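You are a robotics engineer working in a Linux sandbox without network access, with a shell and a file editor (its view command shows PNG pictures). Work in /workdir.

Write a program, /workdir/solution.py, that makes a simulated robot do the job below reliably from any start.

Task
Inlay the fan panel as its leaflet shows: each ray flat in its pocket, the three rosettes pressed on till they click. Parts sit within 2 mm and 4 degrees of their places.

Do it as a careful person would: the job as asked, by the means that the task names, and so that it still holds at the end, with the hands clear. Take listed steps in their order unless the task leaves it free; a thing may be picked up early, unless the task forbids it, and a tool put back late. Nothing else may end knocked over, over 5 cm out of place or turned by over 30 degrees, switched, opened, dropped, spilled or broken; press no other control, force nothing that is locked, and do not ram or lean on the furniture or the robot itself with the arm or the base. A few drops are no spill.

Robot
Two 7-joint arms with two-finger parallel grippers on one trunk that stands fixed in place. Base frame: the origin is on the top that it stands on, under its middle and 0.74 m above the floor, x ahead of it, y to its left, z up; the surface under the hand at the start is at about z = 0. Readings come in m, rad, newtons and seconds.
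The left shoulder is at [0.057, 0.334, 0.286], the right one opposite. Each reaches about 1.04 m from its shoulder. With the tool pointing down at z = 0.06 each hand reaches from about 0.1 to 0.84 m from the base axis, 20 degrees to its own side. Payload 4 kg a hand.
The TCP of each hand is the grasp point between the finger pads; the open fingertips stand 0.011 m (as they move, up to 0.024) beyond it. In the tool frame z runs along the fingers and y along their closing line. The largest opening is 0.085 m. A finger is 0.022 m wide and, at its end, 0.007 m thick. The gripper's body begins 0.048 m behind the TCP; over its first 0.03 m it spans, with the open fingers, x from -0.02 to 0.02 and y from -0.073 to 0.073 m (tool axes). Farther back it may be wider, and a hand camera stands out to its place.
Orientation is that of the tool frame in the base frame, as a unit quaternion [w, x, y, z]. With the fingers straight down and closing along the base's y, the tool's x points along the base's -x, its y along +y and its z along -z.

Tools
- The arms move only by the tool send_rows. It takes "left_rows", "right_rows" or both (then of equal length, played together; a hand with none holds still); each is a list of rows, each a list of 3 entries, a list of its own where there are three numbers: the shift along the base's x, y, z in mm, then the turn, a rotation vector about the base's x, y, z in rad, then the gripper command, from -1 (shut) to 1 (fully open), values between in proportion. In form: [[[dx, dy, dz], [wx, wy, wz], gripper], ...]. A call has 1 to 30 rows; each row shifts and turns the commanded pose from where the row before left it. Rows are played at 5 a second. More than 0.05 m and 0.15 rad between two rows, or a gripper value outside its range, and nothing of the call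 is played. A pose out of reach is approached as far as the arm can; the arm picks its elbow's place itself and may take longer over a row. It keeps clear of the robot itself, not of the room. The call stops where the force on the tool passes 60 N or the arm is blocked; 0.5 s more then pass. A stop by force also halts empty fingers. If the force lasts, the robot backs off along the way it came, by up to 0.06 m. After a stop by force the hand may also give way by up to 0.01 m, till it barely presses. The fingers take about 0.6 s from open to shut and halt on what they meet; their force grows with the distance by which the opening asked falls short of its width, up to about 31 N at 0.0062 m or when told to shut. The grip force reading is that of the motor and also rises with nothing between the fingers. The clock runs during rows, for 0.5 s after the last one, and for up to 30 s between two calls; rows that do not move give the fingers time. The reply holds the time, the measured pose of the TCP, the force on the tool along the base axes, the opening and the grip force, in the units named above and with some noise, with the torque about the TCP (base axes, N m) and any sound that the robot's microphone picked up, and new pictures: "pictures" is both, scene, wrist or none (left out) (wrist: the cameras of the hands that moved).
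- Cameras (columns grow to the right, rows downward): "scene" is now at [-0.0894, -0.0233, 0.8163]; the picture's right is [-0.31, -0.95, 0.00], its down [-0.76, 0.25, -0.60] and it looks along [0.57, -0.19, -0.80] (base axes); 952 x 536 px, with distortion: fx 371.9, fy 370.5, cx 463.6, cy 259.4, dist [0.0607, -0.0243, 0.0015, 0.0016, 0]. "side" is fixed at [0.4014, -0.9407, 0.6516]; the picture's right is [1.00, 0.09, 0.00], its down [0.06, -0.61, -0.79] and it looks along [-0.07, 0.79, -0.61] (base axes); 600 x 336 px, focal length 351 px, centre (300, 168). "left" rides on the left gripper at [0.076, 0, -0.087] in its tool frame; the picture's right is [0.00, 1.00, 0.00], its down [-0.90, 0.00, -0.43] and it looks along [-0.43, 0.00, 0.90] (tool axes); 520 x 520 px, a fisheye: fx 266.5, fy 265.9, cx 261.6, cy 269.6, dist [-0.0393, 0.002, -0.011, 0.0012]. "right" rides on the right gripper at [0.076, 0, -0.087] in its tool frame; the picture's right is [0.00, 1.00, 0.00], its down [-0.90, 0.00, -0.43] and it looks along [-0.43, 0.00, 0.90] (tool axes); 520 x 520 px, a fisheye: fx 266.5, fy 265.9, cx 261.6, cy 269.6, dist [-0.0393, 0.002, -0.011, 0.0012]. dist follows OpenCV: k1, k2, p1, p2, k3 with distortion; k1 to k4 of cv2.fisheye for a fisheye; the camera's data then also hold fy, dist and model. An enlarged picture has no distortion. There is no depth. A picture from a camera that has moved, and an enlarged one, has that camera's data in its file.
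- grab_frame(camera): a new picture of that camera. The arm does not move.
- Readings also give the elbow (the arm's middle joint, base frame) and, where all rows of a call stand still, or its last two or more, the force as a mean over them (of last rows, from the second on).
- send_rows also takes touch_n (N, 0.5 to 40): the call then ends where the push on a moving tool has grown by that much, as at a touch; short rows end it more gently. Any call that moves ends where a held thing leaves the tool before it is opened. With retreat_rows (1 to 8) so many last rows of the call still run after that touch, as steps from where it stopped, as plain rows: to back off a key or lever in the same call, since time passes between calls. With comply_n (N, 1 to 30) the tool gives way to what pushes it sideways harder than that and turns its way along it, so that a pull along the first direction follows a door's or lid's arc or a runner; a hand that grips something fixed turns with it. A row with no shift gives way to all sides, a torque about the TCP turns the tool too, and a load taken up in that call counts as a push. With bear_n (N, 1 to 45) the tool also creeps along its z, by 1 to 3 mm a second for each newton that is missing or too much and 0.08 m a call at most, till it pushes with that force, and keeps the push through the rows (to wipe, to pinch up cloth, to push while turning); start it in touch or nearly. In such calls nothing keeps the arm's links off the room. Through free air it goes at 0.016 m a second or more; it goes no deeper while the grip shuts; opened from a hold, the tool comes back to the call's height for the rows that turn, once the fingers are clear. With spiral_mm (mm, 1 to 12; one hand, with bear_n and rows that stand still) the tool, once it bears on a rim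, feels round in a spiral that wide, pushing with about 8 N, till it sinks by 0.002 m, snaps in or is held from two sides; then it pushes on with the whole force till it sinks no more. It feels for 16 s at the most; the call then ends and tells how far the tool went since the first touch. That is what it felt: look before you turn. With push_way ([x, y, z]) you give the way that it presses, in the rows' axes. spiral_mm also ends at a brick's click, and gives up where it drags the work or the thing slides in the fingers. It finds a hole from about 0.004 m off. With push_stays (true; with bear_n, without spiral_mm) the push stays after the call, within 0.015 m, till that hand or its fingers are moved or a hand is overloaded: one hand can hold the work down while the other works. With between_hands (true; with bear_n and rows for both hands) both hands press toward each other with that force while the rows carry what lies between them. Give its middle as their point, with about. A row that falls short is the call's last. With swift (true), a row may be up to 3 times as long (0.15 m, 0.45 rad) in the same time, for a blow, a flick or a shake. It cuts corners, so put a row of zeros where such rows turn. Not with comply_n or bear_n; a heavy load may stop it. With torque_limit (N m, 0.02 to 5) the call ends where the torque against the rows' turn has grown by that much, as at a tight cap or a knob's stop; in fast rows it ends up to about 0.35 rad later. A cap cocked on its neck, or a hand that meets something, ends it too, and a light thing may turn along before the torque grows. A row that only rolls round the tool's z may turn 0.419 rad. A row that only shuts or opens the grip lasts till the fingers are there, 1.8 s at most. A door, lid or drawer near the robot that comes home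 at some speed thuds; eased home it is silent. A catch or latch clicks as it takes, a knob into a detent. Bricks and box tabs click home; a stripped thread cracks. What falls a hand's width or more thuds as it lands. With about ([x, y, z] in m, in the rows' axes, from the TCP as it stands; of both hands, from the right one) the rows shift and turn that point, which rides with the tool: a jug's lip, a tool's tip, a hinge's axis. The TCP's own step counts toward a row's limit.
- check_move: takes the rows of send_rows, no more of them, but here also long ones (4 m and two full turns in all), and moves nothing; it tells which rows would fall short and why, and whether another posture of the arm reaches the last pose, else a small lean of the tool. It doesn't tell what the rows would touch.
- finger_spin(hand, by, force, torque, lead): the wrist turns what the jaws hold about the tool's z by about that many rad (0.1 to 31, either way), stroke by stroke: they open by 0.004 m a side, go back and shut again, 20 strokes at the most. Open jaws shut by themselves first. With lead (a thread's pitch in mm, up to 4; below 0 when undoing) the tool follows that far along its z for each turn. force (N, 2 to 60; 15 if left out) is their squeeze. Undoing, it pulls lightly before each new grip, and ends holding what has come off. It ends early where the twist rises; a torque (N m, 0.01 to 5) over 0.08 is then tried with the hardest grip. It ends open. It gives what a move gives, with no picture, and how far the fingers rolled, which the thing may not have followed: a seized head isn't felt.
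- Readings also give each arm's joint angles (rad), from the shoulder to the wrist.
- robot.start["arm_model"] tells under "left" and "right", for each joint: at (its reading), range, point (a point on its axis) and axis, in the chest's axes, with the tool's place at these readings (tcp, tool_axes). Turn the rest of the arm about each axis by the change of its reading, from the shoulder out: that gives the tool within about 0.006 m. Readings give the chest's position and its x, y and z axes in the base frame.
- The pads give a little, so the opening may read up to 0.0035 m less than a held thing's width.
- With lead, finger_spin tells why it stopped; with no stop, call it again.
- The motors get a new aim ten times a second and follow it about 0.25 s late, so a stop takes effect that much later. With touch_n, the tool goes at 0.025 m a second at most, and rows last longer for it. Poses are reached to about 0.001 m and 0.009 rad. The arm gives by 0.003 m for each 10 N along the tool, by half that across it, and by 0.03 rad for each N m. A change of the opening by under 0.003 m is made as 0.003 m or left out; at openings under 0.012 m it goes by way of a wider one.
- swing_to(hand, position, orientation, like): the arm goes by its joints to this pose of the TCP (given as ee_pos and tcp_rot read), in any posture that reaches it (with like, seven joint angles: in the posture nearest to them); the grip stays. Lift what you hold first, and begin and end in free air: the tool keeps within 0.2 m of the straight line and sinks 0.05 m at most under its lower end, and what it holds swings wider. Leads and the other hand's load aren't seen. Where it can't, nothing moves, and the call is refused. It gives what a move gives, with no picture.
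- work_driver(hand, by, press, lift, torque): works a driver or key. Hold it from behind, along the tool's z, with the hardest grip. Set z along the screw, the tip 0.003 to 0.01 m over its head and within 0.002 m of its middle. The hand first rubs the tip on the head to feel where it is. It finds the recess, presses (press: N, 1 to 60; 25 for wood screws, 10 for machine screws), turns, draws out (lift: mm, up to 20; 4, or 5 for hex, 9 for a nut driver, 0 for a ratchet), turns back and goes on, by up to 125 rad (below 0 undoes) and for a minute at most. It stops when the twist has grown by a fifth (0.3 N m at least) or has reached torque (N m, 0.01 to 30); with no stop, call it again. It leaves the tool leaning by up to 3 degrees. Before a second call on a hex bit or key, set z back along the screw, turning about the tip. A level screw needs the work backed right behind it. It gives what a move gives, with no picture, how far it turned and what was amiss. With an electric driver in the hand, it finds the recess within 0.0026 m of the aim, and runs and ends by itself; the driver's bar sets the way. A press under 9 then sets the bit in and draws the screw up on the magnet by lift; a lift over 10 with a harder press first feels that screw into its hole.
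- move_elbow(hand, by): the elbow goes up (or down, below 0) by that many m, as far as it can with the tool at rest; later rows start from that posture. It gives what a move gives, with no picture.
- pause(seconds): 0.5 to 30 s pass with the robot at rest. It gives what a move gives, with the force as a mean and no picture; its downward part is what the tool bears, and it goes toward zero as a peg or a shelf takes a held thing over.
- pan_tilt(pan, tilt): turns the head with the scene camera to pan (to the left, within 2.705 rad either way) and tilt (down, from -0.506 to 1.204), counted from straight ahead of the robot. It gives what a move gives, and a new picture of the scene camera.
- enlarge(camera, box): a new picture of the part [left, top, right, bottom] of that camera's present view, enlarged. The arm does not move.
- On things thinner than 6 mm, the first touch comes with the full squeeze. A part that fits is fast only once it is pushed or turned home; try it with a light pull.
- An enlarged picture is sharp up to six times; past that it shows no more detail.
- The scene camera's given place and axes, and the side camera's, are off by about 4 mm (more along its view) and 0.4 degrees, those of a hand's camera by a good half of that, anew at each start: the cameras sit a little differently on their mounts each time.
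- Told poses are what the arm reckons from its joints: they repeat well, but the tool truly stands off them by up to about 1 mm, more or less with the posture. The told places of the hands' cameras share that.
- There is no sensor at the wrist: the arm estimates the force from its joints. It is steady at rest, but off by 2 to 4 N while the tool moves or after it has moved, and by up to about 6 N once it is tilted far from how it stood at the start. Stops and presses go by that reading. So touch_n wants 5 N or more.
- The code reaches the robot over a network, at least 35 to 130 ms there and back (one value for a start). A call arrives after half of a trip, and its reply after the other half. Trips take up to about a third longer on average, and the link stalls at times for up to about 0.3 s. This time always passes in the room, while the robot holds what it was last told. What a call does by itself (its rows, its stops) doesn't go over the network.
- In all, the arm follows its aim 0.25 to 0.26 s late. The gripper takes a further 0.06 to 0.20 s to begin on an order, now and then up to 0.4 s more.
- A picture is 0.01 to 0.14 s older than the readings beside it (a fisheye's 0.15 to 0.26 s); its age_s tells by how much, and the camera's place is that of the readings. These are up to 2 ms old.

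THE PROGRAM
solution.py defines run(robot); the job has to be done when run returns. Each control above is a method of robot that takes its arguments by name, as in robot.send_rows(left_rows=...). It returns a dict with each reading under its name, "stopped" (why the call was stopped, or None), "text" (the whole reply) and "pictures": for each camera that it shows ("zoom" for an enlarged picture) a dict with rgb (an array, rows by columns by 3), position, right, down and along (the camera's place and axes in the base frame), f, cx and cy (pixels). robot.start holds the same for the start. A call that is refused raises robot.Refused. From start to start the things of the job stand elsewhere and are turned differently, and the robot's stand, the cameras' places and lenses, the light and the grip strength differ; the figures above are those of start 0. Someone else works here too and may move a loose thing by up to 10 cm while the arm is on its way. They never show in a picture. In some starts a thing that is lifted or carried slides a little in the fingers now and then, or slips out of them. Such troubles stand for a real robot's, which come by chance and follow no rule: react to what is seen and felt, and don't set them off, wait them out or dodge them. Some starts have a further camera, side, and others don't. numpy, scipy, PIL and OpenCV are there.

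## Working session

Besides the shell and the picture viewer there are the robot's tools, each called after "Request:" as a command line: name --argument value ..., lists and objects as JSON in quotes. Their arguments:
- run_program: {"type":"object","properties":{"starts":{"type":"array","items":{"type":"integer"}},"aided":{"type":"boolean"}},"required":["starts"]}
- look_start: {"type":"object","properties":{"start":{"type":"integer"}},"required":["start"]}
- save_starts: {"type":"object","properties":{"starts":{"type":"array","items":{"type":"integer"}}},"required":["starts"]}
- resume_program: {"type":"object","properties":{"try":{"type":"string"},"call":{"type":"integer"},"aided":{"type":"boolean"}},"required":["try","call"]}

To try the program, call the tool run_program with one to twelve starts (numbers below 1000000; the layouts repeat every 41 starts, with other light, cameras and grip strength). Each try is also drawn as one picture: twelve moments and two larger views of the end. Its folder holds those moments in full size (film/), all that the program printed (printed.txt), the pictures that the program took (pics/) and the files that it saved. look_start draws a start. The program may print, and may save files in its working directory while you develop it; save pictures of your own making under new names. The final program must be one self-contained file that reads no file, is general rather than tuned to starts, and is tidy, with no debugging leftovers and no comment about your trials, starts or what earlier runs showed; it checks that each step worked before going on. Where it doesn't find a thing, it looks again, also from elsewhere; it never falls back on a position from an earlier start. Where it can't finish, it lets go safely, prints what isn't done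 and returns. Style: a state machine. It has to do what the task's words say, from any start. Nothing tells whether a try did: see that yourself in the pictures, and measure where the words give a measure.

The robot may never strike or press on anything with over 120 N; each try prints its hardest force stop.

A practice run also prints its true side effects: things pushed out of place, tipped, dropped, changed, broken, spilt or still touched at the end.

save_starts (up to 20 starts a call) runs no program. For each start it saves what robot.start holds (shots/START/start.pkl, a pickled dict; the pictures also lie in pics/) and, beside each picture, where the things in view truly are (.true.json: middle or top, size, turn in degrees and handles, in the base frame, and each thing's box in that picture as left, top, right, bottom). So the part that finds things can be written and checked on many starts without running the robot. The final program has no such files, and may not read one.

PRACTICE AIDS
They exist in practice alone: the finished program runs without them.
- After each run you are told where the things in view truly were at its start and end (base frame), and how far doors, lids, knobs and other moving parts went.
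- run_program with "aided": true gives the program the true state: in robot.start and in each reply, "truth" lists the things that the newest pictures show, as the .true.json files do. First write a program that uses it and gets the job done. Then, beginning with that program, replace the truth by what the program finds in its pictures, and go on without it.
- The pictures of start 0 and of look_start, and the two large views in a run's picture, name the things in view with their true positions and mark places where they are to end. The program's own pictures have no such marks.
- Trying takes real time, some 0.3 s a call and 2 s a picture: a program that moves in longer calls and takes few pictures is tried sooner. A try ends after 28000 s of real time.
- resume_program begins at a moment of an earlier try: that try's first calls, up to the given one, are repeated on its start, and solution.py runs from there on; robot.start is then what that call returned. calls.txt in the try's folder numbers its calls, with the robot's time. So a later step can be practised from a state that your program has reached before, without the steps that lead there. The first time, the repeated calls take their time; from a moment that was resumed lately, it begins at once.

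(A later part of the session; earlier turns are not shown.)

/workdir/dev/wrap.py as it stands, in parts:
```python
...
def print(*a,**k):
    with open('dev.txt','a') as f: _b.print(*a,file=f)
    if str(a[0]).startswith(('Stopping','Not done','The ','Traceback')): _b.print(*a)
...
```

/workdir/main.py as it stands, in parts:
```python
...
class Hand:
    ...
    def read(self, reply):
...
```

View /workdir/v.png

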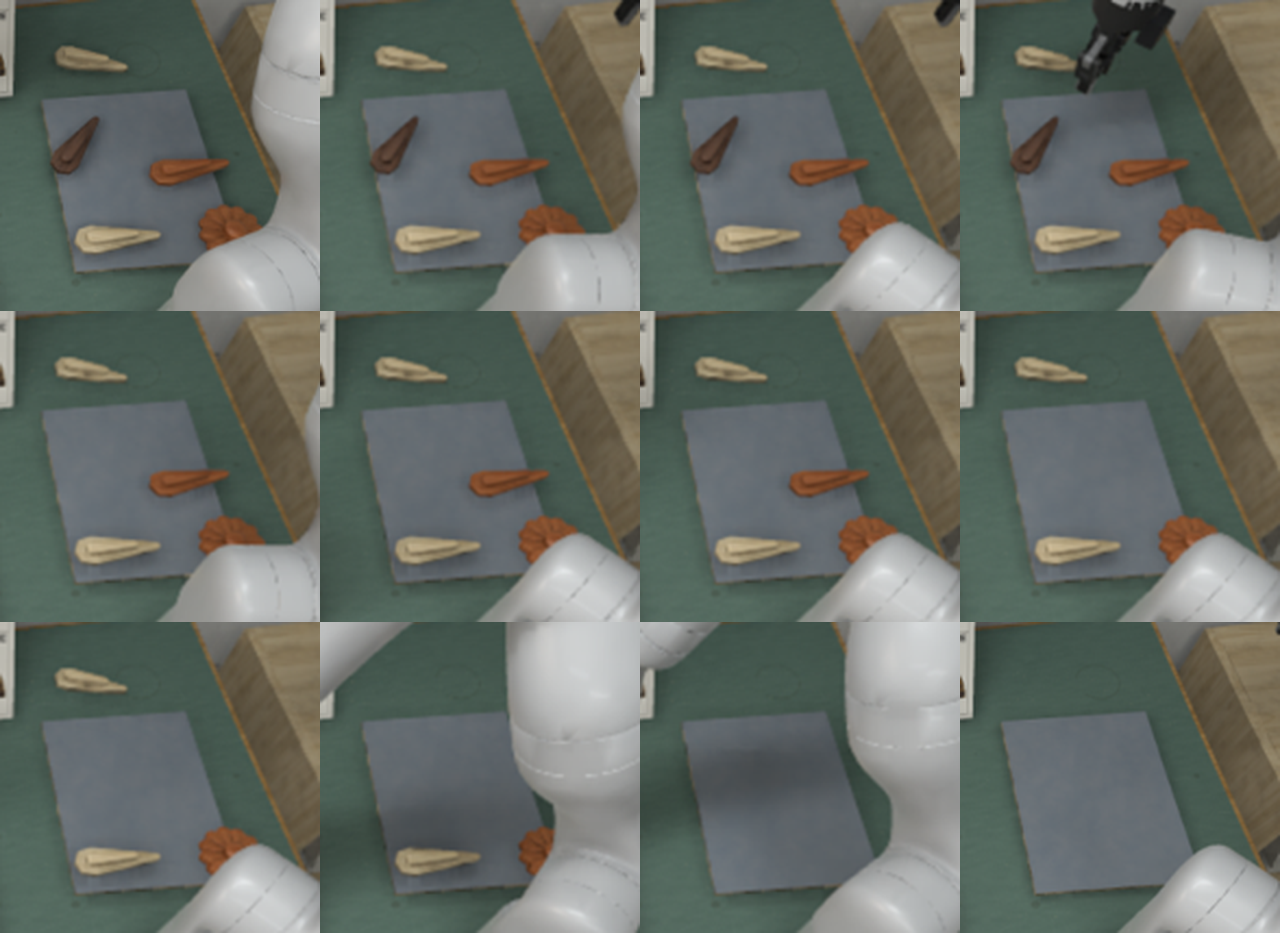

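Request:
run_program --starts '[260,261,262,263,264,265,266,267,268,269,270,271]'

```text
start 260: the program ran to its end; ended at 510 s after 351 calls; force stops 0; side effects: none; picture: runs/070_start260/film.png
truly, at the start (base frame, m): fan panel middle [0.311, -0.091, 0.021], turned -89.0 degrees; walnut ray middle [0.355, 0.19, 0.021], turned -90.0 degrees; lime ray middle [0.245, -0.383, 0.021], turned 90.0 degrees; cherry ray middle [0.235, 0.19, 0.021], turned -90.0 degrees; lime ray middle [0.415, 0.19, 0.021], turned 90.0 degrees; walnut ray middle [0.415, -0.34, 0.021], turned -4.0 degrees; lime ray middle [0.499, -0.466, 0.021], turned 135.0 degrees; cherry ray middle [0.315, -0.383, 0.021], turned -90.0 degrees; lime ray middle [0.295, 0.19, 0.021], turned 90.0 degrees; walnut ray middle [0.51, 0.226, 0.021], turned -110.0 degrees; large rosette middle [0.25, -0.531, 0.02], turned 56.0 degrees; small rosette middle [0.255, 0.31, 0.02], turned -90.0 degrees; small rosette middle [0.366, 0.293, 0.02], turned -25.0 degrees; fan panel leaflet middle [0.629, -0.104, 0.133], turned -89.0 degrees; ray board middle [0.355, 0.235, 0.005], turned -90.0 degrees; rosette board middle [0.355, -0.435, 0.005], turned -90.0 degrees
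truly, at the end (base frame, m): fan panel middle [0.312, -0.09, 0.021], turned -89.0 degrees; walnut ray middle [0.269, -0.19, 0.032], turned -79.0 degrees; lime ray middle [0.344, -0.124, 0.032], turned -19.0 degrees; cherry ray middle [0.326, -0.026, 0.032], turned 41.0 degrees; lime ray middle [0.343, -0.056, 0.032], turned 21.0 degrees; walnut ray middle [0.35, -0.09, 0.032], turned 1.0 degrees; lime ray middle [0.302, -0.177, 0.032], turned -59.0 degrees; cherry ray middle [0.328, -0.154, 0.032], turned -39.0 degrees; lime ray middle [0.299, -0.005, 0.032], turned 61.0 degrees; walnut ray middle [0.266, 0.007, 0.032], turned 81.0 degrees; large rosette middle [0.25, -0.092, 0.043], turned 61.0 degrees; small rosette middle [0.226, -0.25, 0.039], turned -44.0 degrees; small rosette middle [0.22, 0.066, 0.039], turned 1.0 degrees; orange t-shirt middle [0.291, 0.477, 0.043], its own corners (two of the hem, then the upper outer ends) [[0.3, 0.383, 0.004], [0.274, 0.487, 0.002], [0.419, 0.397, 0.011], [0.225, 0.412, 0.001]], the middle of its top edge [0.324, 0.587, 0.004], 12% lying open; rosette board middle [0.355, -0.435, 0.005], turned -90.0 degrees; duster middle [0.557, 0.442, 0.018], its own corners [[0.616, 0.499, 0.003], [0.659, 0.422, 0.007], [0.42, 0.39, 0.001], [0.588, 0.515, 0.009]], 31% lying open
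The fan panel is inlaid.

start 261: the program ran to its end; ended at 518 s after 342 calls; force stops 0; side effects: none; picture: runs/070_start261/film.png
truly, at the start (base frame, m): fan panel middle [0.301, 0.008, 0.021], turned -90.0 degrees; walnut ray middle [0.439, 0.401, 0.021], turned 177.0 degrees; lime ray middle [0.245, -0.283, 0.021], turned 90.0 degrees; cherry ray middle [0.233, 0.291, 0.021], turned -89.0 degrees; lime ray middle [0.413, 0.292, 0.021], turned 91.0 degrees; walnut ray middle [0.5, -0.381, 0.021], turned 45.0 degrees; lime ray middle [0.506, -0.275, 0.021], turned -172.0 degrees; cherry ray middle [0.315, -0.283, 0.021], turned -90.0 degrees; lime ray middle [0.293, 0.291, 0.021], turned 91.0 degrees; walnut ray middle [0.473, 0.293, 0.021], turned -89.0 degrees; large rosette middle [0.364, -0.447, 0.02], turned 7.0 degrees; small rosette middle [0.252, 0.411, 0.02], turned -89.0 degrees; small rosette middle [0.318, 0.403, 0.02], turned -140.0 degrees; orange t-shirt middle [0.291, 0.577, 0.043], its own corners (two of the hem, then the upper outer ends) [[0.3, 0.483, 0.004], [0.274, 0.587, 0.002], [0.419, 0.497, 0.011], [0.225, 0.512, 0.001]], the middle of its top edge [0.324, 0.687, 0.004], 12% lying open; duster middle [0.557, 0.542, 0.018], its own corners [[0.616, 0.599, 0.003], [0.658, 0.522, 0.007], [0.42, 0.49, 0.001], [0.587, 0.615, 0.009]], 31% lying open; ray board middle [0.353, 0.337, 0.005], turned -89.0 degrees
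truly, at the end (base frame, m): fan panel middle [0.301, 0.008, 0.021], turned -90.0 degrees; walnut ray middle [0.257, 0.105, 0.032], turned 80.0 degrees; lime ray middle [0.333, 0.042, 0.032], turned 20.0 degrees; cherry ray middle [0.317, -0.056, 0.032], turned -40.0 degrees; lime ray middle [0.29, 0.094, 0.032], turned 60.0 degrees; walnut ray middle [0.34, 0.008, 0.032], turned 0.0 degrees; lime ray middle [0.29, -0.079, 0.032], turned -60.0 degrees; cherry ray middle [0.316, 0.072, 0.032], turned 40.0 degrees; lime ray middle [0.334, -0.026, 0.032], turned -20.0 degrees; walnut ray middle [0.258, -0.091, 0.032], turned -80.0 degrees; large rosette middle [0.24, 0.007, 0.043], turned 1.0 degrees; small rosette middle [0.212, 0.165, 0.039], turned -135.0 degrees; small rosette middle [0.214, -0.151, 0.039], turned -135.0 degrees; orange t-shirt middle [0.291, 0.577, 0.043], its own corners (two of the hem, then the upper outer ends) [[0.3, 0.483, 0.004], [0.274, 0.587, 0.002], [0.419, 0.497, 0.011], [0.225, 0.512, 0.001]], the middle of its top edge [0.324, 0.687, 0.004], 12% lying open; duster middle [0.557, 0.542, 0.018], its own corners [[0.616, 0.599, 0.003], [0.658, 0.522, 0.007], [0.42, 0.49, 0.001], [0.587, 0.615, 0.009]], 31% lying open; ray board middle [0.353, 0.337, 0.005], turned -89.0 degrees
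The fan panel is inlaid.

start 262: the program ran to its end; ended at 537 s after 346 calls; force stops 0; side effects: none; picture: runs/070_start262/film.png
truly, at the start (base frame, m): fan panel middle [0.308, -0.146, 0.021], turned -90.0 degrees; walnut ray middle [0.355, 0.14, 0.021], turned -90.0 degrees; lime ray middle [0.212, -0.407, 0.021], turned 46.0 degrees; cherry ray middle [0.235, 0.14, 0.021], turned -90.0 degrees; lime ray middle [0.415, 0.14, 0.021], turned 90.0 degrees; walnut ray middle [0.385, -0.433, 0.021], turned 90.0 degrees; lime ray middle [0.516, -0.493, 0.021], turned 178.0 degrees; cherry ray middle [0.315, -0.433, 0.021], turned -90.0 degrees; lime ray middle [0.295, 0.14, 0.021], turned 90.0 degrees; walnut ray middle [0.475, 0.14, 0.021], turned -90.0 degrees; large rosette middle [0.247, -0.611, 0.02], turned 170.0 degrees; small rosette middle [0.255, 0.26, 0.02], turned -90.0 degrees; small rosette middle [0.345, 0.26, 0.02], turned -90.0 degrees; fan panel leaflet middle [0.632, -0.134, 0.133], turned -90.0 degrees; rosette board middle [0.355, -0.485, 0.005], turned -90.0 degrees; ray board middle [0.355, 0.185, 0.005], turned -90.0 degrees
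truly, at the end (base frame, m): fan panel middle [0.308, -0.146, 0.021], turned -90.0 degrees; walnut ray middle [0.347, -0.146, 0.032], turned 0.0 degrees; lime ray middle [0.34, -0.112, 0.032], turned 20.0 degrees; cherry ray middle [0.323, -0.082, 0.032], turned 40.0 degrees; lime ray middle [0.341, -0.18, 0.032], turned -20.0 degrees; walnut ray middle [0.264, -0.048, 0.032], turned 80.0 degrees; lime ray middle [0.297, -0.232, 0.032], turned -60.0 degrees; cherry ray middle [0.323, -0.21, 0.032], turned -40.0 degrees; lime ray middle [0.297, -0.06, 0.032], turned 60.0 degrees; walnut ray middle [0.265, -0.245, 0.032], turned -80.0 degrees; large rosette middle [0.247, -0.146, 0.043], turned -180.0 degrees; small rosette middle [0.22, -0.304, 0.039], turned -45.0 degrees; small rosette middle [0.219, 0.012, 0.039], turned -90.0 degrees; rosette board middle [0.355, -0.485, 0.005], turned -90.0 degrees; orange t-shirt middle [0.291, 0.427, 0.043], its own corners (two of the hem, then the upper outer ends) [[0.3, 0.333, 0.004], [0.274, 0.437, 0.002], [0.419, 0.347, 0.011], [0.225, 0.362, 0.001]], the middle of its top edge [0.324, 0.537, 0.004], 12% lying open; duster middle [0.557, 0.392, 0.018], its own corners [[0.616, 0.449, 0.003], [0.659, 0.372, 0.007], [0.42, 0.34, 0.001], [0.587, 0.465, 0.009]], 31% lying open
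The fan panel is inlaid.

start 263: the program ran to its end; ended at 533 s after 359 calls; force stops 0; side effects: none; picture: runs/070_start263/film.png
truly, at the start (base frame, m): fan panel middle [0.313, -0.053, 0.021], turned -94.0 degrees; walnut ray middle [0.355, 0.24, 0.021], turned -90.0 degrees; lime ray middle [0.245, -0.333, 0.021], turned 90.0 degrees; cherry ray middle [0.235, 0.24, 0.021], turned -90.0 degrees; lime ray middle [0.415, 0.24, 0.021], turned 90.0 degrees; walnut ray middle [0.385, -0.333, 0.021], turned 90.0 degrees; lime ray middle [0.532, -0.369, 0.016], turned -106.0 degrees; cherry ray middle [0.315, -0.333, 0.021], turned -90.0 degrees; lime ray middle [0.295, 0.24, 0.021], turned 90.0 degrees; walnut ray middle [0.526, 0.238, 0.019], turned -152.0 degrees; large rosette middle [0.211, -0.514, 0.019], turned 102.0 degrees; small rosette middle [0.423, 0.361, 0.02], turned 100.0 degrees; small rosette middle [0.323, 0.359, 0.02], turned 81.0 degrees; fan panel leaflet middle [0.62, -0.05, 0.133], turned -90.0 degrees; ray board middle [0.355, 0.285, 0.005], turned -90.0 degrees; rosette board middle [0.355, -0.385, 0.005], turned -90.0 degrees
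truly, at the end (base frame, m): fan panel middle [0.313, -0.054, 0.021], turned -94.0 degrees; walnut ray middle [0.277, 0.048, 0.032], turned 76.0 degrees; lime ray middle [0.343, -0.09, 0.032], turned -24.0 degrees; cherry ray middle [0.333, 0.009, 0.032], turned 36.0 degrees; lime ray middle [0.309, 0.033, 0.032], turned 56.0 degrees; walnut ray middle [0.261, -0.148, 0.032], turned -84.0 degrees; lime ray middle [0.295, -0.139, 0.032], turned -65.0 degrees; cherry ray middle [0.323, -0.119, 0.032], turned -44.0 degrees; lime ray middle [0.347, -0.022, 0.032], turned 16.0 degrees; walnut ray middle [0.351, -0.056, 0.032], turned -4.0 degrees; large rosette middle [0.252, -0.049, 0.043], turned 87.0 degrees; small rosette middle [0.213, -0.204, 0.039], turned 86.0 degrees; small rosette middle [0.237, 0.111, 0.039], turned 86.0 degrees; orange t-shirt middle [0.291, 0.527, 0.043], its own corners (two of the hem, then the upper outer ends) [[0.3, 0.433, 0.004], [0.274, 0.537, 0.002], [0.419, 0.447, 0.011], [0.225, 0.462, 0.001]], the middle of its top edge [0.324, 0.637, 0.004], 12% lying open; duster middle [0.557, 0.492, 0.018], its own corners [[0.616, 0.549, 0.003], [0.659, 0.472, 0.007], [0.42, 0.44, 0.001], [0.588, 0.565, 0.009]], 31% lying open; rosette board middle [0.355, -0.385, 0.005], turned -90.0 degrees
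The fan panel is inlaid.

start 264: the program ran to its end; ended at 533 s after 352 calls; force stops 0; side effects: none; picture: runs/070_start264/film.png
truly, at the start (base frame, m): fan panel middle [0.313, -0.002, 0.021], turned -90.0 degrees; walnut ray middle [0.355, 0.29, 0.021], turned -90.0 degrees; lime ray middle [0.245, -0.283, 0.021], turned 90.0 degrees; cherry ray middle [0.235, 0.29, 0.021], turned -90.0 degrees; lime ray middle [0.415, 0.29, 0.021], turned 90.0 degrees; walnut ray middle [0.382, -0.413, 0.021], turned 96.0 degrees; lime ray middle [0.497, -0.313, 0.021], turned -95.0 degrees; cherry ray middle [0.315, -0.283, 0.021], turned -90.0 degrees; lime ray middle [0.295, 0.29, 0.021], turned 90.0 degrees; walnut ray middle [0.475, 0.29, 0.021], turned -90.0 degrees; large rosette middle [0.208, -0.431, 0.02], turned 159.0 degrees; small rosette middle [0.255, 0.41, 0.02], turned -90.0 degrees; small rosette middle [0.345, 0.41, 0.02], turned -90.0 degrees; duster middle [0.557, 0.542, 0.018], its own corners [[0.616, 0.599, 0.003], [0.659, 0.522, 0.007], [0.42, 0.49, 0.001], [0.588, 0.615, 0.009]], 31% lying open; ray board middle [0.355, 0.335, 0.005], turned -90.0 degrees; orange t-shirt middle [0.291, 0.577, 0.043], its own corners (two of the hem, then the upper outer ends) [[0.3, 0.483, 0.004], [0.274, 0.587, 0.002], [0.419, 0.497, 0.011], [0.225, 0.512, 0.001]], the middle of its top edge [0.324, 0.687, 0.004], 12% lying open
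truly, at the end (base frame, m): fan panel middle [0.314, -0.002, 0.021], turned -89.0 degrees; walnut ray middle [0.353, -0.001, 0.032], turned 1.0 degrees; lime ray middle [0.346, 0.033, 0.032], turned 21.0 degrees; cherry ray middle [0.33, -0.066, 0.032], turned -39.0 degrees; lime ray middle [0.302, 0.085, 0.032], turned 60.0 degrees; walnut ray middle [0.271, -0.1, 0.032], turned -80.0 degrees; lime ray middle [0.304, -0.088, 0.032], turned -60.0 degrees; cherry ray middle [0.329, 0.063, 0.032], turned 41.0 degrees; lime ray middle [0.347, -0.036, 0.032], turned -20.0 degrees; walnut ray middle [0.269, 0.096, 0.032], turned 81.0 degrees; large rosette middle [0.253, -0.003, 0.043], turned 91.0 degrees; small rosette middle [0.227, -0.161, 0.039], turned -89.0 degrees; small rosette middle [0.224, 0.155, 0.039], turned -89.0 degrees; orange t-shirt middle [0.291, 0.577, 0.043], its own corners (two of the hem, then the upper outer ends) [[0.3, 0.483, 0.004], [0.274, 0.587, 0.002], [0.419, 0.497, 0.011], [0.225, 0.512, 0.001]], the middle of its top edge [0.324, 0.687, 0.004], 12% lying open; duster middle [0.557, 0.542, 0.018], its own corners [[0.616, 0.599, 0.003], [0.659, 0.522, 0.007], [0.42, 0.49, 0.001], [0.588, 0.615, 0.009]], 31% lying open; rosette board middle [0.355, -0.335, 0.005], turned -90.0 degrees
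The fan panel is inlaid.

start 265: the program ran to its end; ended at 522 s after 360 calls; force stops 0; side effects: none; picture: runs/070_start265/film.png
truly, at the start (base frame, m): fan panel middle [0.33, -0.096, 0.021], turned -91.0 degrees; walnut ray middle [0.355, 0.19, 0.021], turned -90.0 degrees; lime ray middle [0.245, -0.383, 0.021], turned 90.0 degrees; cherry ray middle [0.235, 0.19, 0.021], turned -90.0 degrees; lime ray middle [0.415, 0.19, 0.021], turned 90.0 degrees; walnut ray middle [0.405, -0.521, 0.021], turned -159.0 degrees; lime ray middle [0.56, -0.377, 0.016], turned -145.0 degrees; cherry ray middle [0.315, -0.383, 0.021], turned -90.0 degrees; lime ray middle [0.295, 0.19, 0.021], turned 90.0 degrees; walnut ray middle [0.475, 0.19, 0.021], turned -90.0 degrees; large rosette middle [0.196, -0.547, 0.02], turned 70.0 degrees; small rosette middle [0.255, 0.31, 0.02], turned -90.0 degrees; small rosette middle [0.34, 0.292, 0.02], turned 15.0 degrees; fan panel leaflet middle [0.62, -0.1, 0.133], turned -90.0 degrees; ray board middle [0.355, 0.235, 0.005], turned -90.0 degrees; duster middle [0.557, 0.442, 0.018], its own corners [[0.616, 0.499, 0.003], [0.659, 0.422, 0.007], [0.42, 0.39, 0.001], [0.588, 0.515, 0.009]], 31% lying open
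truly, at the end (base frame, m): fan panel middle [0.331, -0.096, 0.021], turned -91.0 degrees; walnut ray middle [0.289, 0.003, 0.032], turned 79.0 degrees; lime ray middle [0.364, -0.063, 0.032], turned 19.0 degrees; cherry ray middle [0.347, -0.032, 0.032], turned 39.0 degrees; lime ray middle [0.362, -0.131, 0.032], turned -21.0 degrees; walnut ray middle [0.285, -0.194, 0.032], turned -81.0 degrees; lime ray middle [0.318, -0.183, 0.032], turned -61.0 degrees; cherry ray middle [0.344, -0.161, 0.032], turned -41.0 degrees; lime ray middle [0.321, -0.01, 0.032], turned 59.0 degrees; walnut ray middle [0.369, -0.097, 0.032], turned -1.0 degrees; large rosette middle [0.269, -0.095, 0.043], turned 59.0 degrees; small rosette middle [0.239, -0.253, 0.039], turned -46.0 degrees; small rosette middle [0.245, 0.063, 0.039], turned -1.0 degrees; orange t-shirt middle [0.291, 0.477, 0.043], its own corners (two of the hem, then the upper outer ends) [[0.3, 0.383, 0.004], [0.274, 0.487, 0.002], [0.419, 0.397, 0.011], [0.225, 0.412, 0.001]], the middle of its top edge [0.324, 0.587, 0.004], 12% lying open; rosette board middle [0.355, -0.435, 0.005], turned -90.0 degrees; duster middle [0.557, 0.442, 0.018], its own corners [[0.616, 0.499, 0.003], [0.659, 0.422, 0.007], [0.42, 0.39, 0.001], [0.588, 0.515, 0.009]], 31% lying open
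A part has slipped out of the right hand.
The fan panel is inlaid.

start 266: the program ran to its end; ended at 632 s after 396 calls; force stops 0; side effects: none; picture: runs/070_start266/film.png
truly, at the start (base frame, m): fan panel middle [0.251, -0.002, 0.021], turned 96.0 degrees; walnut ray middle [0.305, 0.29, 0.021], turned -90.0 degrees; lime ray middle [0.195, -0.283, 0.021], turned 90.0 degrees; cherry ray middle [0.185, 0.29, 0.021], turned -90.0 degrees; lime ray middle [0.365, 0.29, 0.021], turned 90.0 degrees; walnut ray middle [0.556, -0.283, 0.012], turned 75.0 degrees; lime ray middle [0.334, -0.383, 0.021], turned -83.0 degrees; cherry ray middle [0.265, -0.283, 0.021], turned -90.0 degrees; lime ray middle [0.245, 0.29, 0.021], turned 90.0 degrees; walnut ray middle [0.425, 0.29, 0.021], turned -90.0 degrees; large rosette middle [0.191, -0.42, 0.02], turned -78.0 degrees; small rosette middle [0.205, 0.41, 0.02], turned -90.0 degrees; small rosette middle [0.316, 0.41, 0.02], turned 34.0 degrees; duster middle [0.507, 0.542, 0.018], its own corners [[0.566, 0.599, 0.003], [0.608, 0.522, 0.007], [0.37, 0.49, 0.001], [0.537, 0.615, 0.009]], 31% lying open; fan panel leaflet middle [0.582, 0.019, 0.133], turned -90.0 degrees; ray board middle [0.305, 0.335, 0.005], turned -90.0 degrees
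truly, at the end (base frame, m): fan panel middle [0.251, -0.002, 0.021], turned 96.0 degrees; walnut ray middle [0.213, -0.006, 0.032], turned -174.0 degrees; lime ray middle [0.222, -0.039, 0.032], turned -154.0 degrees; cherry ray middle [0.23, 0.06, 0.032], turned 146.0 degrees; lime ray middle [0.216, 0.028, 0.032], turned 166.0 degrees; walnut ray middle [0.285, 0.1, 0.032], turned 106.0 degrees; lime ray middle [0.272, -0.087, 0.032], turned -114.0 degrees; cherry ray middle [0.243, -0.068, 0.032], turned -134.0 degrees; lime ray middle [0.253, 0.085, 0.032], turned 126.0 degrees; walnut ray middle [0.305, -0.095, 0.032], turned -94.0 degrees; large rosette middle [0.312, 0.004, 0.043], turned -24.0 degrees; small rosette middle [0.356, -0.15, 0.039], turned -129.0 degrees; small rosette middle [0.322, 0.164, 0.039], turned 6.0 degrees; duster middle [0.507, 0.542, 0.018], its own corners [[0.566, 0.599, 0.003], [0.608, 0.522, 0.007], [0.37, 0.49, 0.001], [0.537, 0.615, 0.009]], 31% lying open; orange t-shirt middle [0.241, 0.577, 0.043], its own corners (two of the hem, then the upper outer ends) [[0.25, 0.483, 0.004], [0.224, 0.587, 0.002], [0.369, 0.497, 0.011], [0.175, 0.512, 0.001]], the middle of its top edge [0.274, 0.687, 0.004], 12% lying open; ray board middle [0.305, 0.335, 0.005], turned -90.0 degrees
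A part has slipped out of the right hand.
A part has slipped out of the right hand.
A part has slipped out of the left hand.
The fan panel is inlaid.

start 267: the program ran to its end; ended at 522 s after 371 calls; force stops 0; side effects: none; picture: runs/070_start267/film.png
truly, at the start (base frame, m): fan panel middle [0.305, -0.097, 0.021], turned -90.0 degrees; walnut ray middle [0.355, 0.19, 0.021], turned -90.0 degrees; lime ray middle [0.245, -0.383, 0.021], turned 90.0 degrees; cherry ray middle [0.235, 0.19, 0.021], turned -90.0 degrees; lime ray middle [0.415, 0.19, 0.021], turned 90.0 degrees; walnut ray middle [0.385, -0.383, 0.021], turned 90.0 degrees; lime ray middle [0.487, -0.471, 0.021], turned -134.0 degrees; cherry ray middle [0.315, -0.383, 0.021], turned -90.0 degrees; lime ray middle [0.295, 0.19, 0.021], turned 90.0 degrees; walnut ray middle [0.503, 0.227, 0.021], turned -64.0 degrees; large rosette middle [0.256, -0.546, 0.02], turned -79.0 degrees; small rosette middle [0.261, 0.295, 0.02], turned 115.0 degrees; small rosette middle [0.412, 0.314, 0.02], turned -178.0 degrees; fan panel leaflet middle [0.631, -0.088, 0.133], turned -91.0 degrees; ray board middle [0.355, 0.235, 0.005], turned -90.0 degrees; rosette board middle [0.355, -0.435, 0.005], turned -90.0 degrees
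truly, at the end (base frame, m): fan panel middle [0.305, -0.097, 0.021], turned -90.0 degrees; walnut ray middle [0.343, -0.098, 0.032], turned 0.0 degrees; lime ray middle [0.337, -0.132, 0.032], turned -20.0 degrees; cherry ray middle [0.32, -0.033, 0.032], turned 40.0 degrees; lime ray middle [0.338, -0.064, 0.032], turned 20.0 degrees; walnut ray middle [0.26, -0.195, 0.032], turned -80.0 degrees; lime ray middle [0.293, -0.184, 0.032], turned -60.0 degrees; cherry ray middle [0.32, -0.161, 0.032], turned -40.0 degrees; lime ray middle [0.294, -0.011, 0.032], turned 60.0 degrees; walnut ray middle [0.261, 0.001, 0.032], turned 80.0 degrees; large rosette middle [0.244, -0.097, 0.043], turned -90.0 degrees; small rosette middle [0.216, -0.255, 0.039], turned 135.0 degrees; small rosette middle [0.217, 0.061, 0.039], turned 180.0 degrees; orange t-shirt middle [0.291, 0.477, 0.043], its own corners (two of the hem, then the upper outer ends) [[0.3, 0.383, 0.004], [0.274, 0.487, 0.002], [0.419, 0.397, 0.011], [0.225, 0.412, 0.001]], the middle of its top edge [0.324, 0.587, 0.004], 12% lying open; rosette board middle [0.355, -0.435, 0.005], turned -90.0 degrees; duster middle [0.557, 0.442, 0.018], its own corners [[0.616, 0.499, 0.003], [0.659, 0.422, 0.007], [0.42, 0.39, 0.001], [0.587, 0.515, 0.009]], 31% lying open
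The fan panel is inlaid.

start 268: the program ran to its end; ended at 588 s after 379 calls; force stops 0; side effects: none; picture: runs/070_start268/film.png
truly, at the start (base frame, m): fan panel middle [0.327, -0.04, 0.021], turned -91.0 degrees; walnut ray middle [0.355, 0.24, 0.021], turned -90.0 degrees; lime ray middle [0.245, -0.333, 0.021], turned 90.0 degrees; cherry ray middle [0.235, 0.24, 0.021], turned -90.0 degrees; lime ray middle [0.415, 0.24, 0.021], turned 90.0 degrees; walnut ray middle [0.445, -0.314, 0.021], turned 53.0 degrees; lime ray middle [0.481, -0.455, 0.021], turned 170.0 degrees; cherry ray middle [0.315, -0.333, 0.021], turned -90.0 degrees; lime ray middle [0.295, 0.24, 0.021], turned 90.0 degrees; walnut ray middle [0.528, 0.245, 0.019], turned 178.0 degrees; large rosette middle [0.332, -0.496, 0.02], turned 100.0 degrees; small rosette middle [0.255, 0.36, 0.02], turned -90.0 degrees; small rosette middle [0.345, 0.36, 0.02], turned -90.0 degrees; fan panel leaflet middle [0.62, -0.05, 0.133], turned -90.0 degrees; ray board middle [0.355, 0.285, 0.005], turned -90.0 degrees; orange t-shirt middle [0.291, 0.527, 0.043], its own corners (two of the hem, then the upper outer ends) [[0.3, 0.433, 0.004], [0.274, 0.537, 0.002], [0.419, 0.447, 0.011], [0.225, 0.462, 0.001]], the middle of its top edge [0.324, 0.637, 0.004], 12% lying open
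truly, at the end (base frame, m): fan panel middle [0.327, -0.039, 0.021], turned -91.0 degrees; walnut ray middle [0.365, -0.04, 0.032], turned -1.0 degrees; lime ray middle [0.359, -0.074, 0.032], turned -21.0 degrees; cherry ray middle [0.343, 0.024, 0.032], turned 39.0 degrees; lime ray middle [0.317, 0.047, 0.032], turned 59.0 degrees; walnut ray middle [0.281, -0.137, 0.032], turned -81.0 degrees; lime ray middle [0.314, -0.126, 0.032], turned -61.0 degrees; cherry ray middle [0.341, -0.104, 0.032], turned -41.0 degrees; lime ray middle [0.36, -0.006, 0.032], turned 19.0 degrees; walnut ray middle [0.285, 0.06, 0.032], turned 79.0 degrees; large rosette middle [0.266, -0.039, 0.043], turned 89.0 degrees; small rosette middle [0.236, -0.196, 0.039], turned -91.0 degrees; small rosette middle [0.241, 0.12, 0.039], turned -91.0 degrees; orange t-shirt middle [0.291, 0.527, 0.043], its own corners (two of the hem, then the upper outer ends) [[0.3, 0.433, 0.004], [0.274, 0.537, 0.002], [0.419, 0.447, 0.011], [0.225, 0.462, 0.001]], the middle of its top edge [0.324, 0.637, 0.004], 12% lying open; duster middle [0.557, 0.492, 0.018], its own corners [[0.616, 0.549, 0.003], [0.659, 0.472, 0.007], [0.42, 0.44, 0.001], [0.587, 0.565, 0.009]], 31% lying open; rosette board middle [0.355, -0.385, 0.005], turned -90.0 degrees
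A part has slipped out of the left hand.
The fan panel is inlaid.

start 269: the program ran to its end; ended at 743 s after 419 calls; force stops 0; side effects: none; picture: runs/070_start269/film.png
truly, at the start (base frame, m): fan panel middle [0.292, 0.003, 0.021], turned 5.0 degrees; walnut ray middle [0.355, 0.24, 0.021], turned -90.0 degrees; lime ray middle [0.225, -0.313, 0.021], turned 66.0 degrees; cherry ray middle [0.235, 0.24, 0.021], turned -90.0 degrees; lime ray middle [0.415, 0.24, 0.021], turned 90.0 degrees; walnut ray middle [0.429, -0.359, 0.021], turned 80.0 degrees; lime ray middle [0.521, -0.381, 0.017], turned -92.0 degrees; cherry ray middle [0.315, -0.333, 0.021], turned -90.0 degrees; lime ray middle [0.295, 0.24, 0.021], turned 90.0 degrees; walnut ray middle [0.475, 0.24, 0.021], turned -90.0 degrees; large rosette middle [0.364, -0.494, 0.02], turned 101.0 degrees; small rosette middle [0.401, 0.347, 0.02], turned -98.0 degrees; small rosette middle [0.331, 0.352, 0.02], turned -102.0 degrees; fan panel leaflet middle [0.627, -0.058, 0.133], turned -91.0 degrees; ray board middle [0.355, 0.285, 0.005], turned -90.0 degrees; duster middle [0.557, 0.492, 0.018], its own corners [[0.616, 0.549, 0.003], [0.659, 0.472, 0.007], [0.42, 0.44, 0.001], [0.587, 0.565, 0.009]], 31% lying open
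truly, at the end (base frame, m): fan panel middle [0.292, 0.003, 0.021], turned 5.0 degrees; walnut ray middle [0.394, -0.033, 0.032], turned 15.0 degrees; lime ray middle [0.379, -0.002, 0.032], turned 35.0 degrees; cherry ray middle [0.227, 0.013, 0.032], turned 134.0 degrees; lime ray middle [0.324, 0.038, 0.032], turned 75.0 degrees; walnut ray middle [0.289, 0.041, 0.032], turned 95.0 degrees; lime ray middle [0.207, -0.015, 0.032], turned 155.0 degrees; cherry ray middle [0.355, 0.024, 0.032], turned 55.0 degrees; lime ray middle [0.256, 0.032, 0.032], turned 115.0 degrees; walnut ray middle [0.198, -0.049, 0.032], turned 175.0 degrees; large rosette middle [0.297, -0.058, 0.043], turned 95.0 degrees; small rosette middle [0.457, -0.072, 0.039], turned -130.0 degrees; small rosette middle [0.142, -0.098, 0.039], turned -85.0 degrees; orange t-shirt middle [0.291, 0.527, 0.043], its own corners (two of the hem, then the upper outer ends) [[0.3, 0.433, 0.004], [0.274, 0.537, 0.002], [0.419, 0.447, 0.011], [0.225, 0.462, 0.001]], the middle of its top edge [0.324, 0.637, 0.004], 12% lying open; duster middle [0.557, 0.492, 0.018], its own corners [[0.616, 0.549, 0.003], [0.659, 0.472, 0.007], [0.42, 0.44, 0.001], [0.587, 0.565, 0.009]], 31% lying open; rosette board middle [0.355, -0.385, 0.005], turned -90.0 degrees
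A part has slipped out of the right hand.
A part has slipped out of the left hand.
A part has slipped out of the left hand.
The fan panel is inlaid.

start 270: the program ran to its end; ended at 567 s after 387 calls; force stops 0; side effects: none; picture: runs/070_start270/film.png
truly, at the start (base frame, m): fan panel middle [0.264, -0.063, 0.021], turned -176.0 degrees; walnut ray middle [0.355, 0.19, 0.021], turned -90.0 degrees; lime ray middle [0.213, -0.362, 0.021], turned 36.0 degrees; cherry ray middle [0.235, 0.19, 0.021], turned -90.0 degrees; lime ray middle [0.415, 0.19, 0.021], turned 90.0 degrees; walnut ray middle [0.385, -0.383, 0.021], turned 90.0 degrees; lime ray middle [0.53, -0.444, 0.018], turned -158.0 degrees; cherry ray middle [0.315, -0.383, 0.021], turned -90.0 degrees; lime ray middle [0.295, 0.19, 0.021], turned 90.0 degrees; walnut ray middle [0.526, 0.215, 0.019], turned 169.0 degrees; large rosette middle [0.225, -0.56, 0.02], turned 15.0 degrees; small rosette middle [0.255, 0.31, 0.02], turned -90.0 degrees; small rosette middle [0.429, 0.315, 0.02], turned 105.0 degrees; fan panel leaflet middle [0.62, -0.1, 0.133], turned -90.0 degrees; ray board middle [0.355, 0.235, 0.005], turned -90.0 degrees; rosette board middle [0.355, -0.435, 0.005], turned -90.0 degrees
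truly, at the end (base frame, m): fan panel middle [0.264, -0.063, 0.021], turned -177.0 degrees; walnut ray middle [0.266, -0.101, 0.032], turned -87.0 degrees; lime ray middle [0.349, -0.047, 0.032], turned -27.0 degrees; cherry ray middle [0.329, -0.074, 0.032], turned -47.0 degrees; lime ray middle [0.232, -0.098, 0.032], turned -107.0 degrees; walnut ray middle [0.163, -0.025, 0.032], turned -167.0 degrees; lime ray middle [0.3, -0.094, 0.032], turned -67.0 degrees; cherry ray middle [0.201, -0.082, 0.032], turned -126.0 degrees; lime ray middle [0.177, -0.057, 0.032], turned -147.0 degrees; walnut ray middle [0.36, -0.014, 0.032], turned -7.0 degrees; large rosette middle [0.26, -0.002, 0.043], turned 33.0 degrees; small rosette middle [0.101, 0.015, 0.039], turned -87.0 degrees; small rosette middle [0.416, 0.034, 0.039], turned 94.0 degrees; orange t-shirt middle [0.291, 0.477, 0.043], its own corners (two of the hem, then the upper outer ends) [[0.3, 0.383, 0.004], [0.274, 0.487, 0.002], [0.419, 0.397, 0.011], [0.225, 0.412, 0.001]], the middle of its top edge [0.324, 0.587, 0.004], 12% lying open; rosette board middle [0.355, -0.435, 0.005], turned -90.0 degrees; duster middle [0.557, 0.442, 0.018], its own corners [[0.616, 0.499, 0.003], [0.659, 0.422, 0.007], [0.42, 0.39, 0.001], [0.587, 0.515, 0.009]], 31% lying open
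A part has slipped out of the right hand.
A part has slipped out of the left hand.
The fan panel is inlaid.

start 271: the program ran to its end; ended at 589 s after 371 calls; force stops 0; side effects: none; picture: runs/070_start271/film.png
truly, at the start (base frame, m): fan panel middle [0.328, -0.041, 0.021], turned -88.0 degrees; walnut ray middle [0.355, 0.24, 0.021], turned -90.0 degrees; lime ray middle [0.245, -0.333, 0.021], turned 90.0 degrees; cherry ray middle [0.235, 0.24, 0.021], turned -90.0 degrees; lime ray middle [0.415, 0.24, 0.021], turned 90.0 degrees; walnut ray middle [0.393, -0.318, 0.021], turned 111.0 degrees; lime ray middle [0.497, -0.413, 0.021], turned 70.0 degrees; cherry ray middle [0.315, -0.333, 0.021], turned -90.0 degrees; lime ray middle [0.295, 0.24, 0.021], turned 90.0 degrees; walnut ray middle [0.475, 0.24, 0.021], turned -90.0 degrees; large rosette middle [0.344, -0.487, 0.02], turned -158.0 degrees; small rosette middle [0.433, 0.344, 0.02], turned -31.0 degrees; small rosette middle [0.247, 0.353, 0.02], turned 80.0 degrees; fan panel leaflet middle [0.63, -0.089, 0.133], turned -90.0 degrees; ray board middle [0.355, 0.285, 0.005], turned -90.0 degrees; duster middle [0.557, 0.492, 0.018], its own corners [[0.616, 0.549, 0.003], [0.659, 0.472, 0.007], [0.42, 0.44, 0.001], [0.588, 0.565, 0.009]], 31% lying open
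truly, at the end (base frame, m): fan panel middle [0.328, -0.041, 0.021], turned -88.0 degrees; walnut ray middle [0.367, -0.04, 0.032], turned 3.0 degrees; lime ray middle [0.362, -0.074, 0.032], turned -17.0 degrees; cherry ray middle [0.34, 0.023, 0.032], turned 42.0 degrees; lime ray middle [0.313, 0.045, 0.032], turned 62.0 degrees; walnut ray middle [0.288, -0.141, 0.032], turned -78.0 degrees; lime ray middle [0.32, -0.128, 0.032], turned -58.0 degrees; cherry ray middle [0.346, -0.105, 0.032], turned -37.0 degrees; lime ray middle [0.359, -0.006, 0.032], turned 23.0 degrees; walnut ray middle [0.28, 0.055, 0.032], turned 83.0 degrees; large rosette middle [0.267, -0.044, 0.043], turned -177.0 degrees; small rosette middle [0.233, 0.113, 0.039], turned -42.0 degrees; small rosette middle [0.247, -0.203, 0.039], turned 92.0 degrees; orange t-shirt middle [0.291, 0.527, 0.043], its own corners (two of the hem, then the upper outer ends) [[0.3, 0.433, 0.004], [0.274, 0.537, 0.002], [0.419, 0.447, 0.011], [0.225, 0.462, 0.001]], the middle of its top edge [0.324, 0.637, 0.004], 12% lying open; duster middle [0.557, 0.492, 0.018], its own corners [[0.616, 0.549, 0.003], [0.659, 0.472, 0.007], [0.42, 0.44, 0.001], [0.588, 0.565, 0.009]], 31% lying open; rosette board middle [0.355, -0.385, 0.005], turned -90.0 degrees
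A part has slipped out of the left hand.
The fan panel is inlaid.
```

```bash
cd /workdir && cat > dev/e070.txt <<'E'
260:P 312 -90 -89;w 269 -190 32 -79;l 344 -124 32 -19;c 326 -26 32 41;l 343 -56 32 21;w 350 -90 32 1;l 302 -177 32 -59;c 328 -154 32 -39;l 299 -5 32 61;w 266 7 32 81;L 250 -92 43 61;S 226 -250 39 -44;S 220 66 39 1
261:P 301 8 -90;w 257 105 32 80;l 333 42 32 20;c 317 -56 32 -40;l 290 94 32 60;w 340 8 32 0;l 290 -79 32 -60;c 316 72 32 40;l 334 -26 32 -20;w 258 -91 32 -80;L 240 7 43 1;S 212 165 39 -135;S 214 -151 39 -135
262:P 308 -146 -90;w 347 -146 32 0;l 340 -112 32 20;c 323 -82 32 40;l 341 -180 32 -20;w 264 -48 32 80;l 297 -232 32 -60;c 323 -210 32 -40;l 297 -60 32 60;w 265 -245 32 -80;L 247 -146 43 -180;S 220 -304 39 -45;S 219 12 39 -90
263:P 313 -54 -94;w 277 48 32 76;l 343 -90 32 -24;c 333 9 32 36;l 309 33 32 56;w 261 -148 32 -84;l 295 -139 32 -65;c 323 -119 32 -44;l 347 -22 32 16;w 351 -56 32 -4;L 252 -49 43 87;S 213 -204 39 86;S 237 111 39 86
264:P 314 -2 -89;w 353 -1 32 1;l 346 33 32 21;c 330 -66 32 -39;l 302 85 32 60;w 271 -100 32 -80;l 304 -88 32 -60;c 329 63 32 41;l 347 -36 32 -20;w 269 96 32 81;L 253 -3 43 91;S 227 -161 39 -89;S 224 155 39 -89
265:P 331 -96 -91;w 289 3 32 79;l 364 -63 32 19;c 347 -32 32 39;l 362 -131 32 -21;w 285 -194 32 -81;l 318 -183 32 -61;c 344 -161 32 -41;l 321 -10 32 59;w 369 -97 32 -1;L 269 -95 43 59;S 239 -253 39 -46;S 245 63 39 -1
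266:P 251 -2 96;w 213 -6 32 -174;l 222 -39 32 -154;c 230 60 32 146;l 216 28 32 166;w 285 100 32 106;l 272 -87 32 -114;c 243 -68 32 -134;l 253 85 32 126;w 305 -95 32 -94;L 312 4 43 -24;S 356 -150 39 -129;S 322 164 39 6
267:P 305 -97 -90;w 343 -98 32 0;l 337 -132 32 -20;c 320 -33 32 40;l 338 -64 32 20;w 260 -195 32 -80;l 293 -184 32 -60;c 320 -161 32 -40;l 294 -11 32 60;w 261 1 32 80;L 244 -97 43 -90;S 216 -255 39 135;S 217 61 39 180
268:P 327 -39 -91;w 365 -40 32 -1;l 359 -74 32 -21;c 343 24 32 39;l 317 47 32 59;w 281 -137 32 -81;l 314 -126 32 -61;c 341 -104 32 -41;l 360 -6 32 19;w 285 60 32 79;L 266 -39 43 89;S 236 -196 39 -91;S 241 120 39 -91
269:P 292 3 5;w 394 -33 32 15;l 379 -2 32 35;c 227 13 32 134;l 324 38 32 75;w 289 41 32 95;l 207 -15 32 155;c 355 24 32 55;l 256 32 32 115;w 198 -49 32 175;L 297 -58 43 95;S 457 -72 39 -130;S 142 -98 39 -85
270:P 264 -63 -177;w 266 -101 32 -87;l 349 -47 32 -27;c 329 -74 32 -47;l 232 -98 32 -107;w 163 -25 32 -167;l 300 -94 32 -67;c 201 -82 32 -126;l 177 -57 32 -147;w 360 -14 32 -7;L 260 -2 43 33;S 101 15 39 -87;S 416 34 39 94
271:P 328 -41 -88;w 367 -40 32 3;l 362 -74 32 -17;c 340 23 32 42;l 313 45 32 62;w 288 -141 32 -78;l 320 -128 32 -58;c 346 -105 32 -37;l 359 -6 32 23;w 280 55 32 83;L 267 -44 43 -177;S 233 113 39 -42;S 247 -203 39 92
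E
python3 dev/chk.py < dev/e070.txt; grep -c slipped runs/069_start*/printed.txt runs/070_start*/printed.txt | grep -v ':0'; cmp main.py solution.py && cmp solution.py runs/070_start271/solution.py && echo same; grep -n -i "start [0-9]\|trial\|debug\|earlier run\|TODO" solution.py; python3 - <<'E'
import ast,re
src=open('/workdir/solution.py').read(); t=ast.parse(src)
names=set()
for n in ast.walk(t):
    if isinstance(n,(ast.FunctionDef,ast.ClassDef)): names.add(n.name)
for n in t.body:
    if isinstance(n,ast.Assign):
        for x in ast.walk(n.targets[0]):
            if isinstance(x,ast.Name): names.add(x.id)
    if isinstance(n,(ast.Import,ast.ImportFrom)):
        for a in n.names: names.add(a.asname or a.name)
print('unused:',[n for n in names if len(re.findall(r'\b'+n+r'\b',src))<2])
E
```

```text
mean offset along the panel for middle 62: [0.18010337 0.69127121]
260 ok panel within its rounding by [-0.27 -0.5   0.03] worst 0.8 mm 0.0 deg
261 ok panel within its rounding by [ 0.5  -0.39  0.36] worst 0.7 mm 0.6 deg
262 ok panel within its rounding by [ 0.4  -0.03  0.15] worst 0.8 mm 0.2 deg
263 ok panel within its rounding by [ 0.18  0.42 -0.46] worst 0.9 mm 1.5 deg
264 ok panel within its rounding by [ 0.4   0.28 -0.39] worst 0.7 mm 0.6 deg
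265 ok panel within its rounding by [-0.18 -0.43 -0.1 ] worst 0.7 mm 0.1 deg
266 ok panel within its rounding by [ 0.03 -0.25  0.05] worst 0.8 mm 0.1 deg
267 ok panel within its rounding by [ 0.07 -0.42 -0.26] worst 0.8 mm 0.3 deg
268 ok panel within its rounding by [ 0.15 -0.5   0.04] worst 0.7 mm 0.0 deg
269 ok panel within its rounding by [ 0.27  0.18 -0.34] worst 0.8 mm 0.7 deg
270 ok panel within its rounding by [-0.09 -0.5   0.41] worst 0.8 mm 0.6 deg
271 ok panel within its rounding by [ 0.3  -0.31  0.44] worst 0.6 mm 0.6 deg
runs/069_start253/printed.txt:2
runs/069_start257/printed.txt:1
runs/070_start265/printed.txt:1
runs/070_start266/printed.txt:3
runs/070_start268/printed.txt:1
runs/070_start269/printed.txt:3
runs/070_start270/printed.txt:2
runs/070_start271/printed.txt:1
same
unused: []
```

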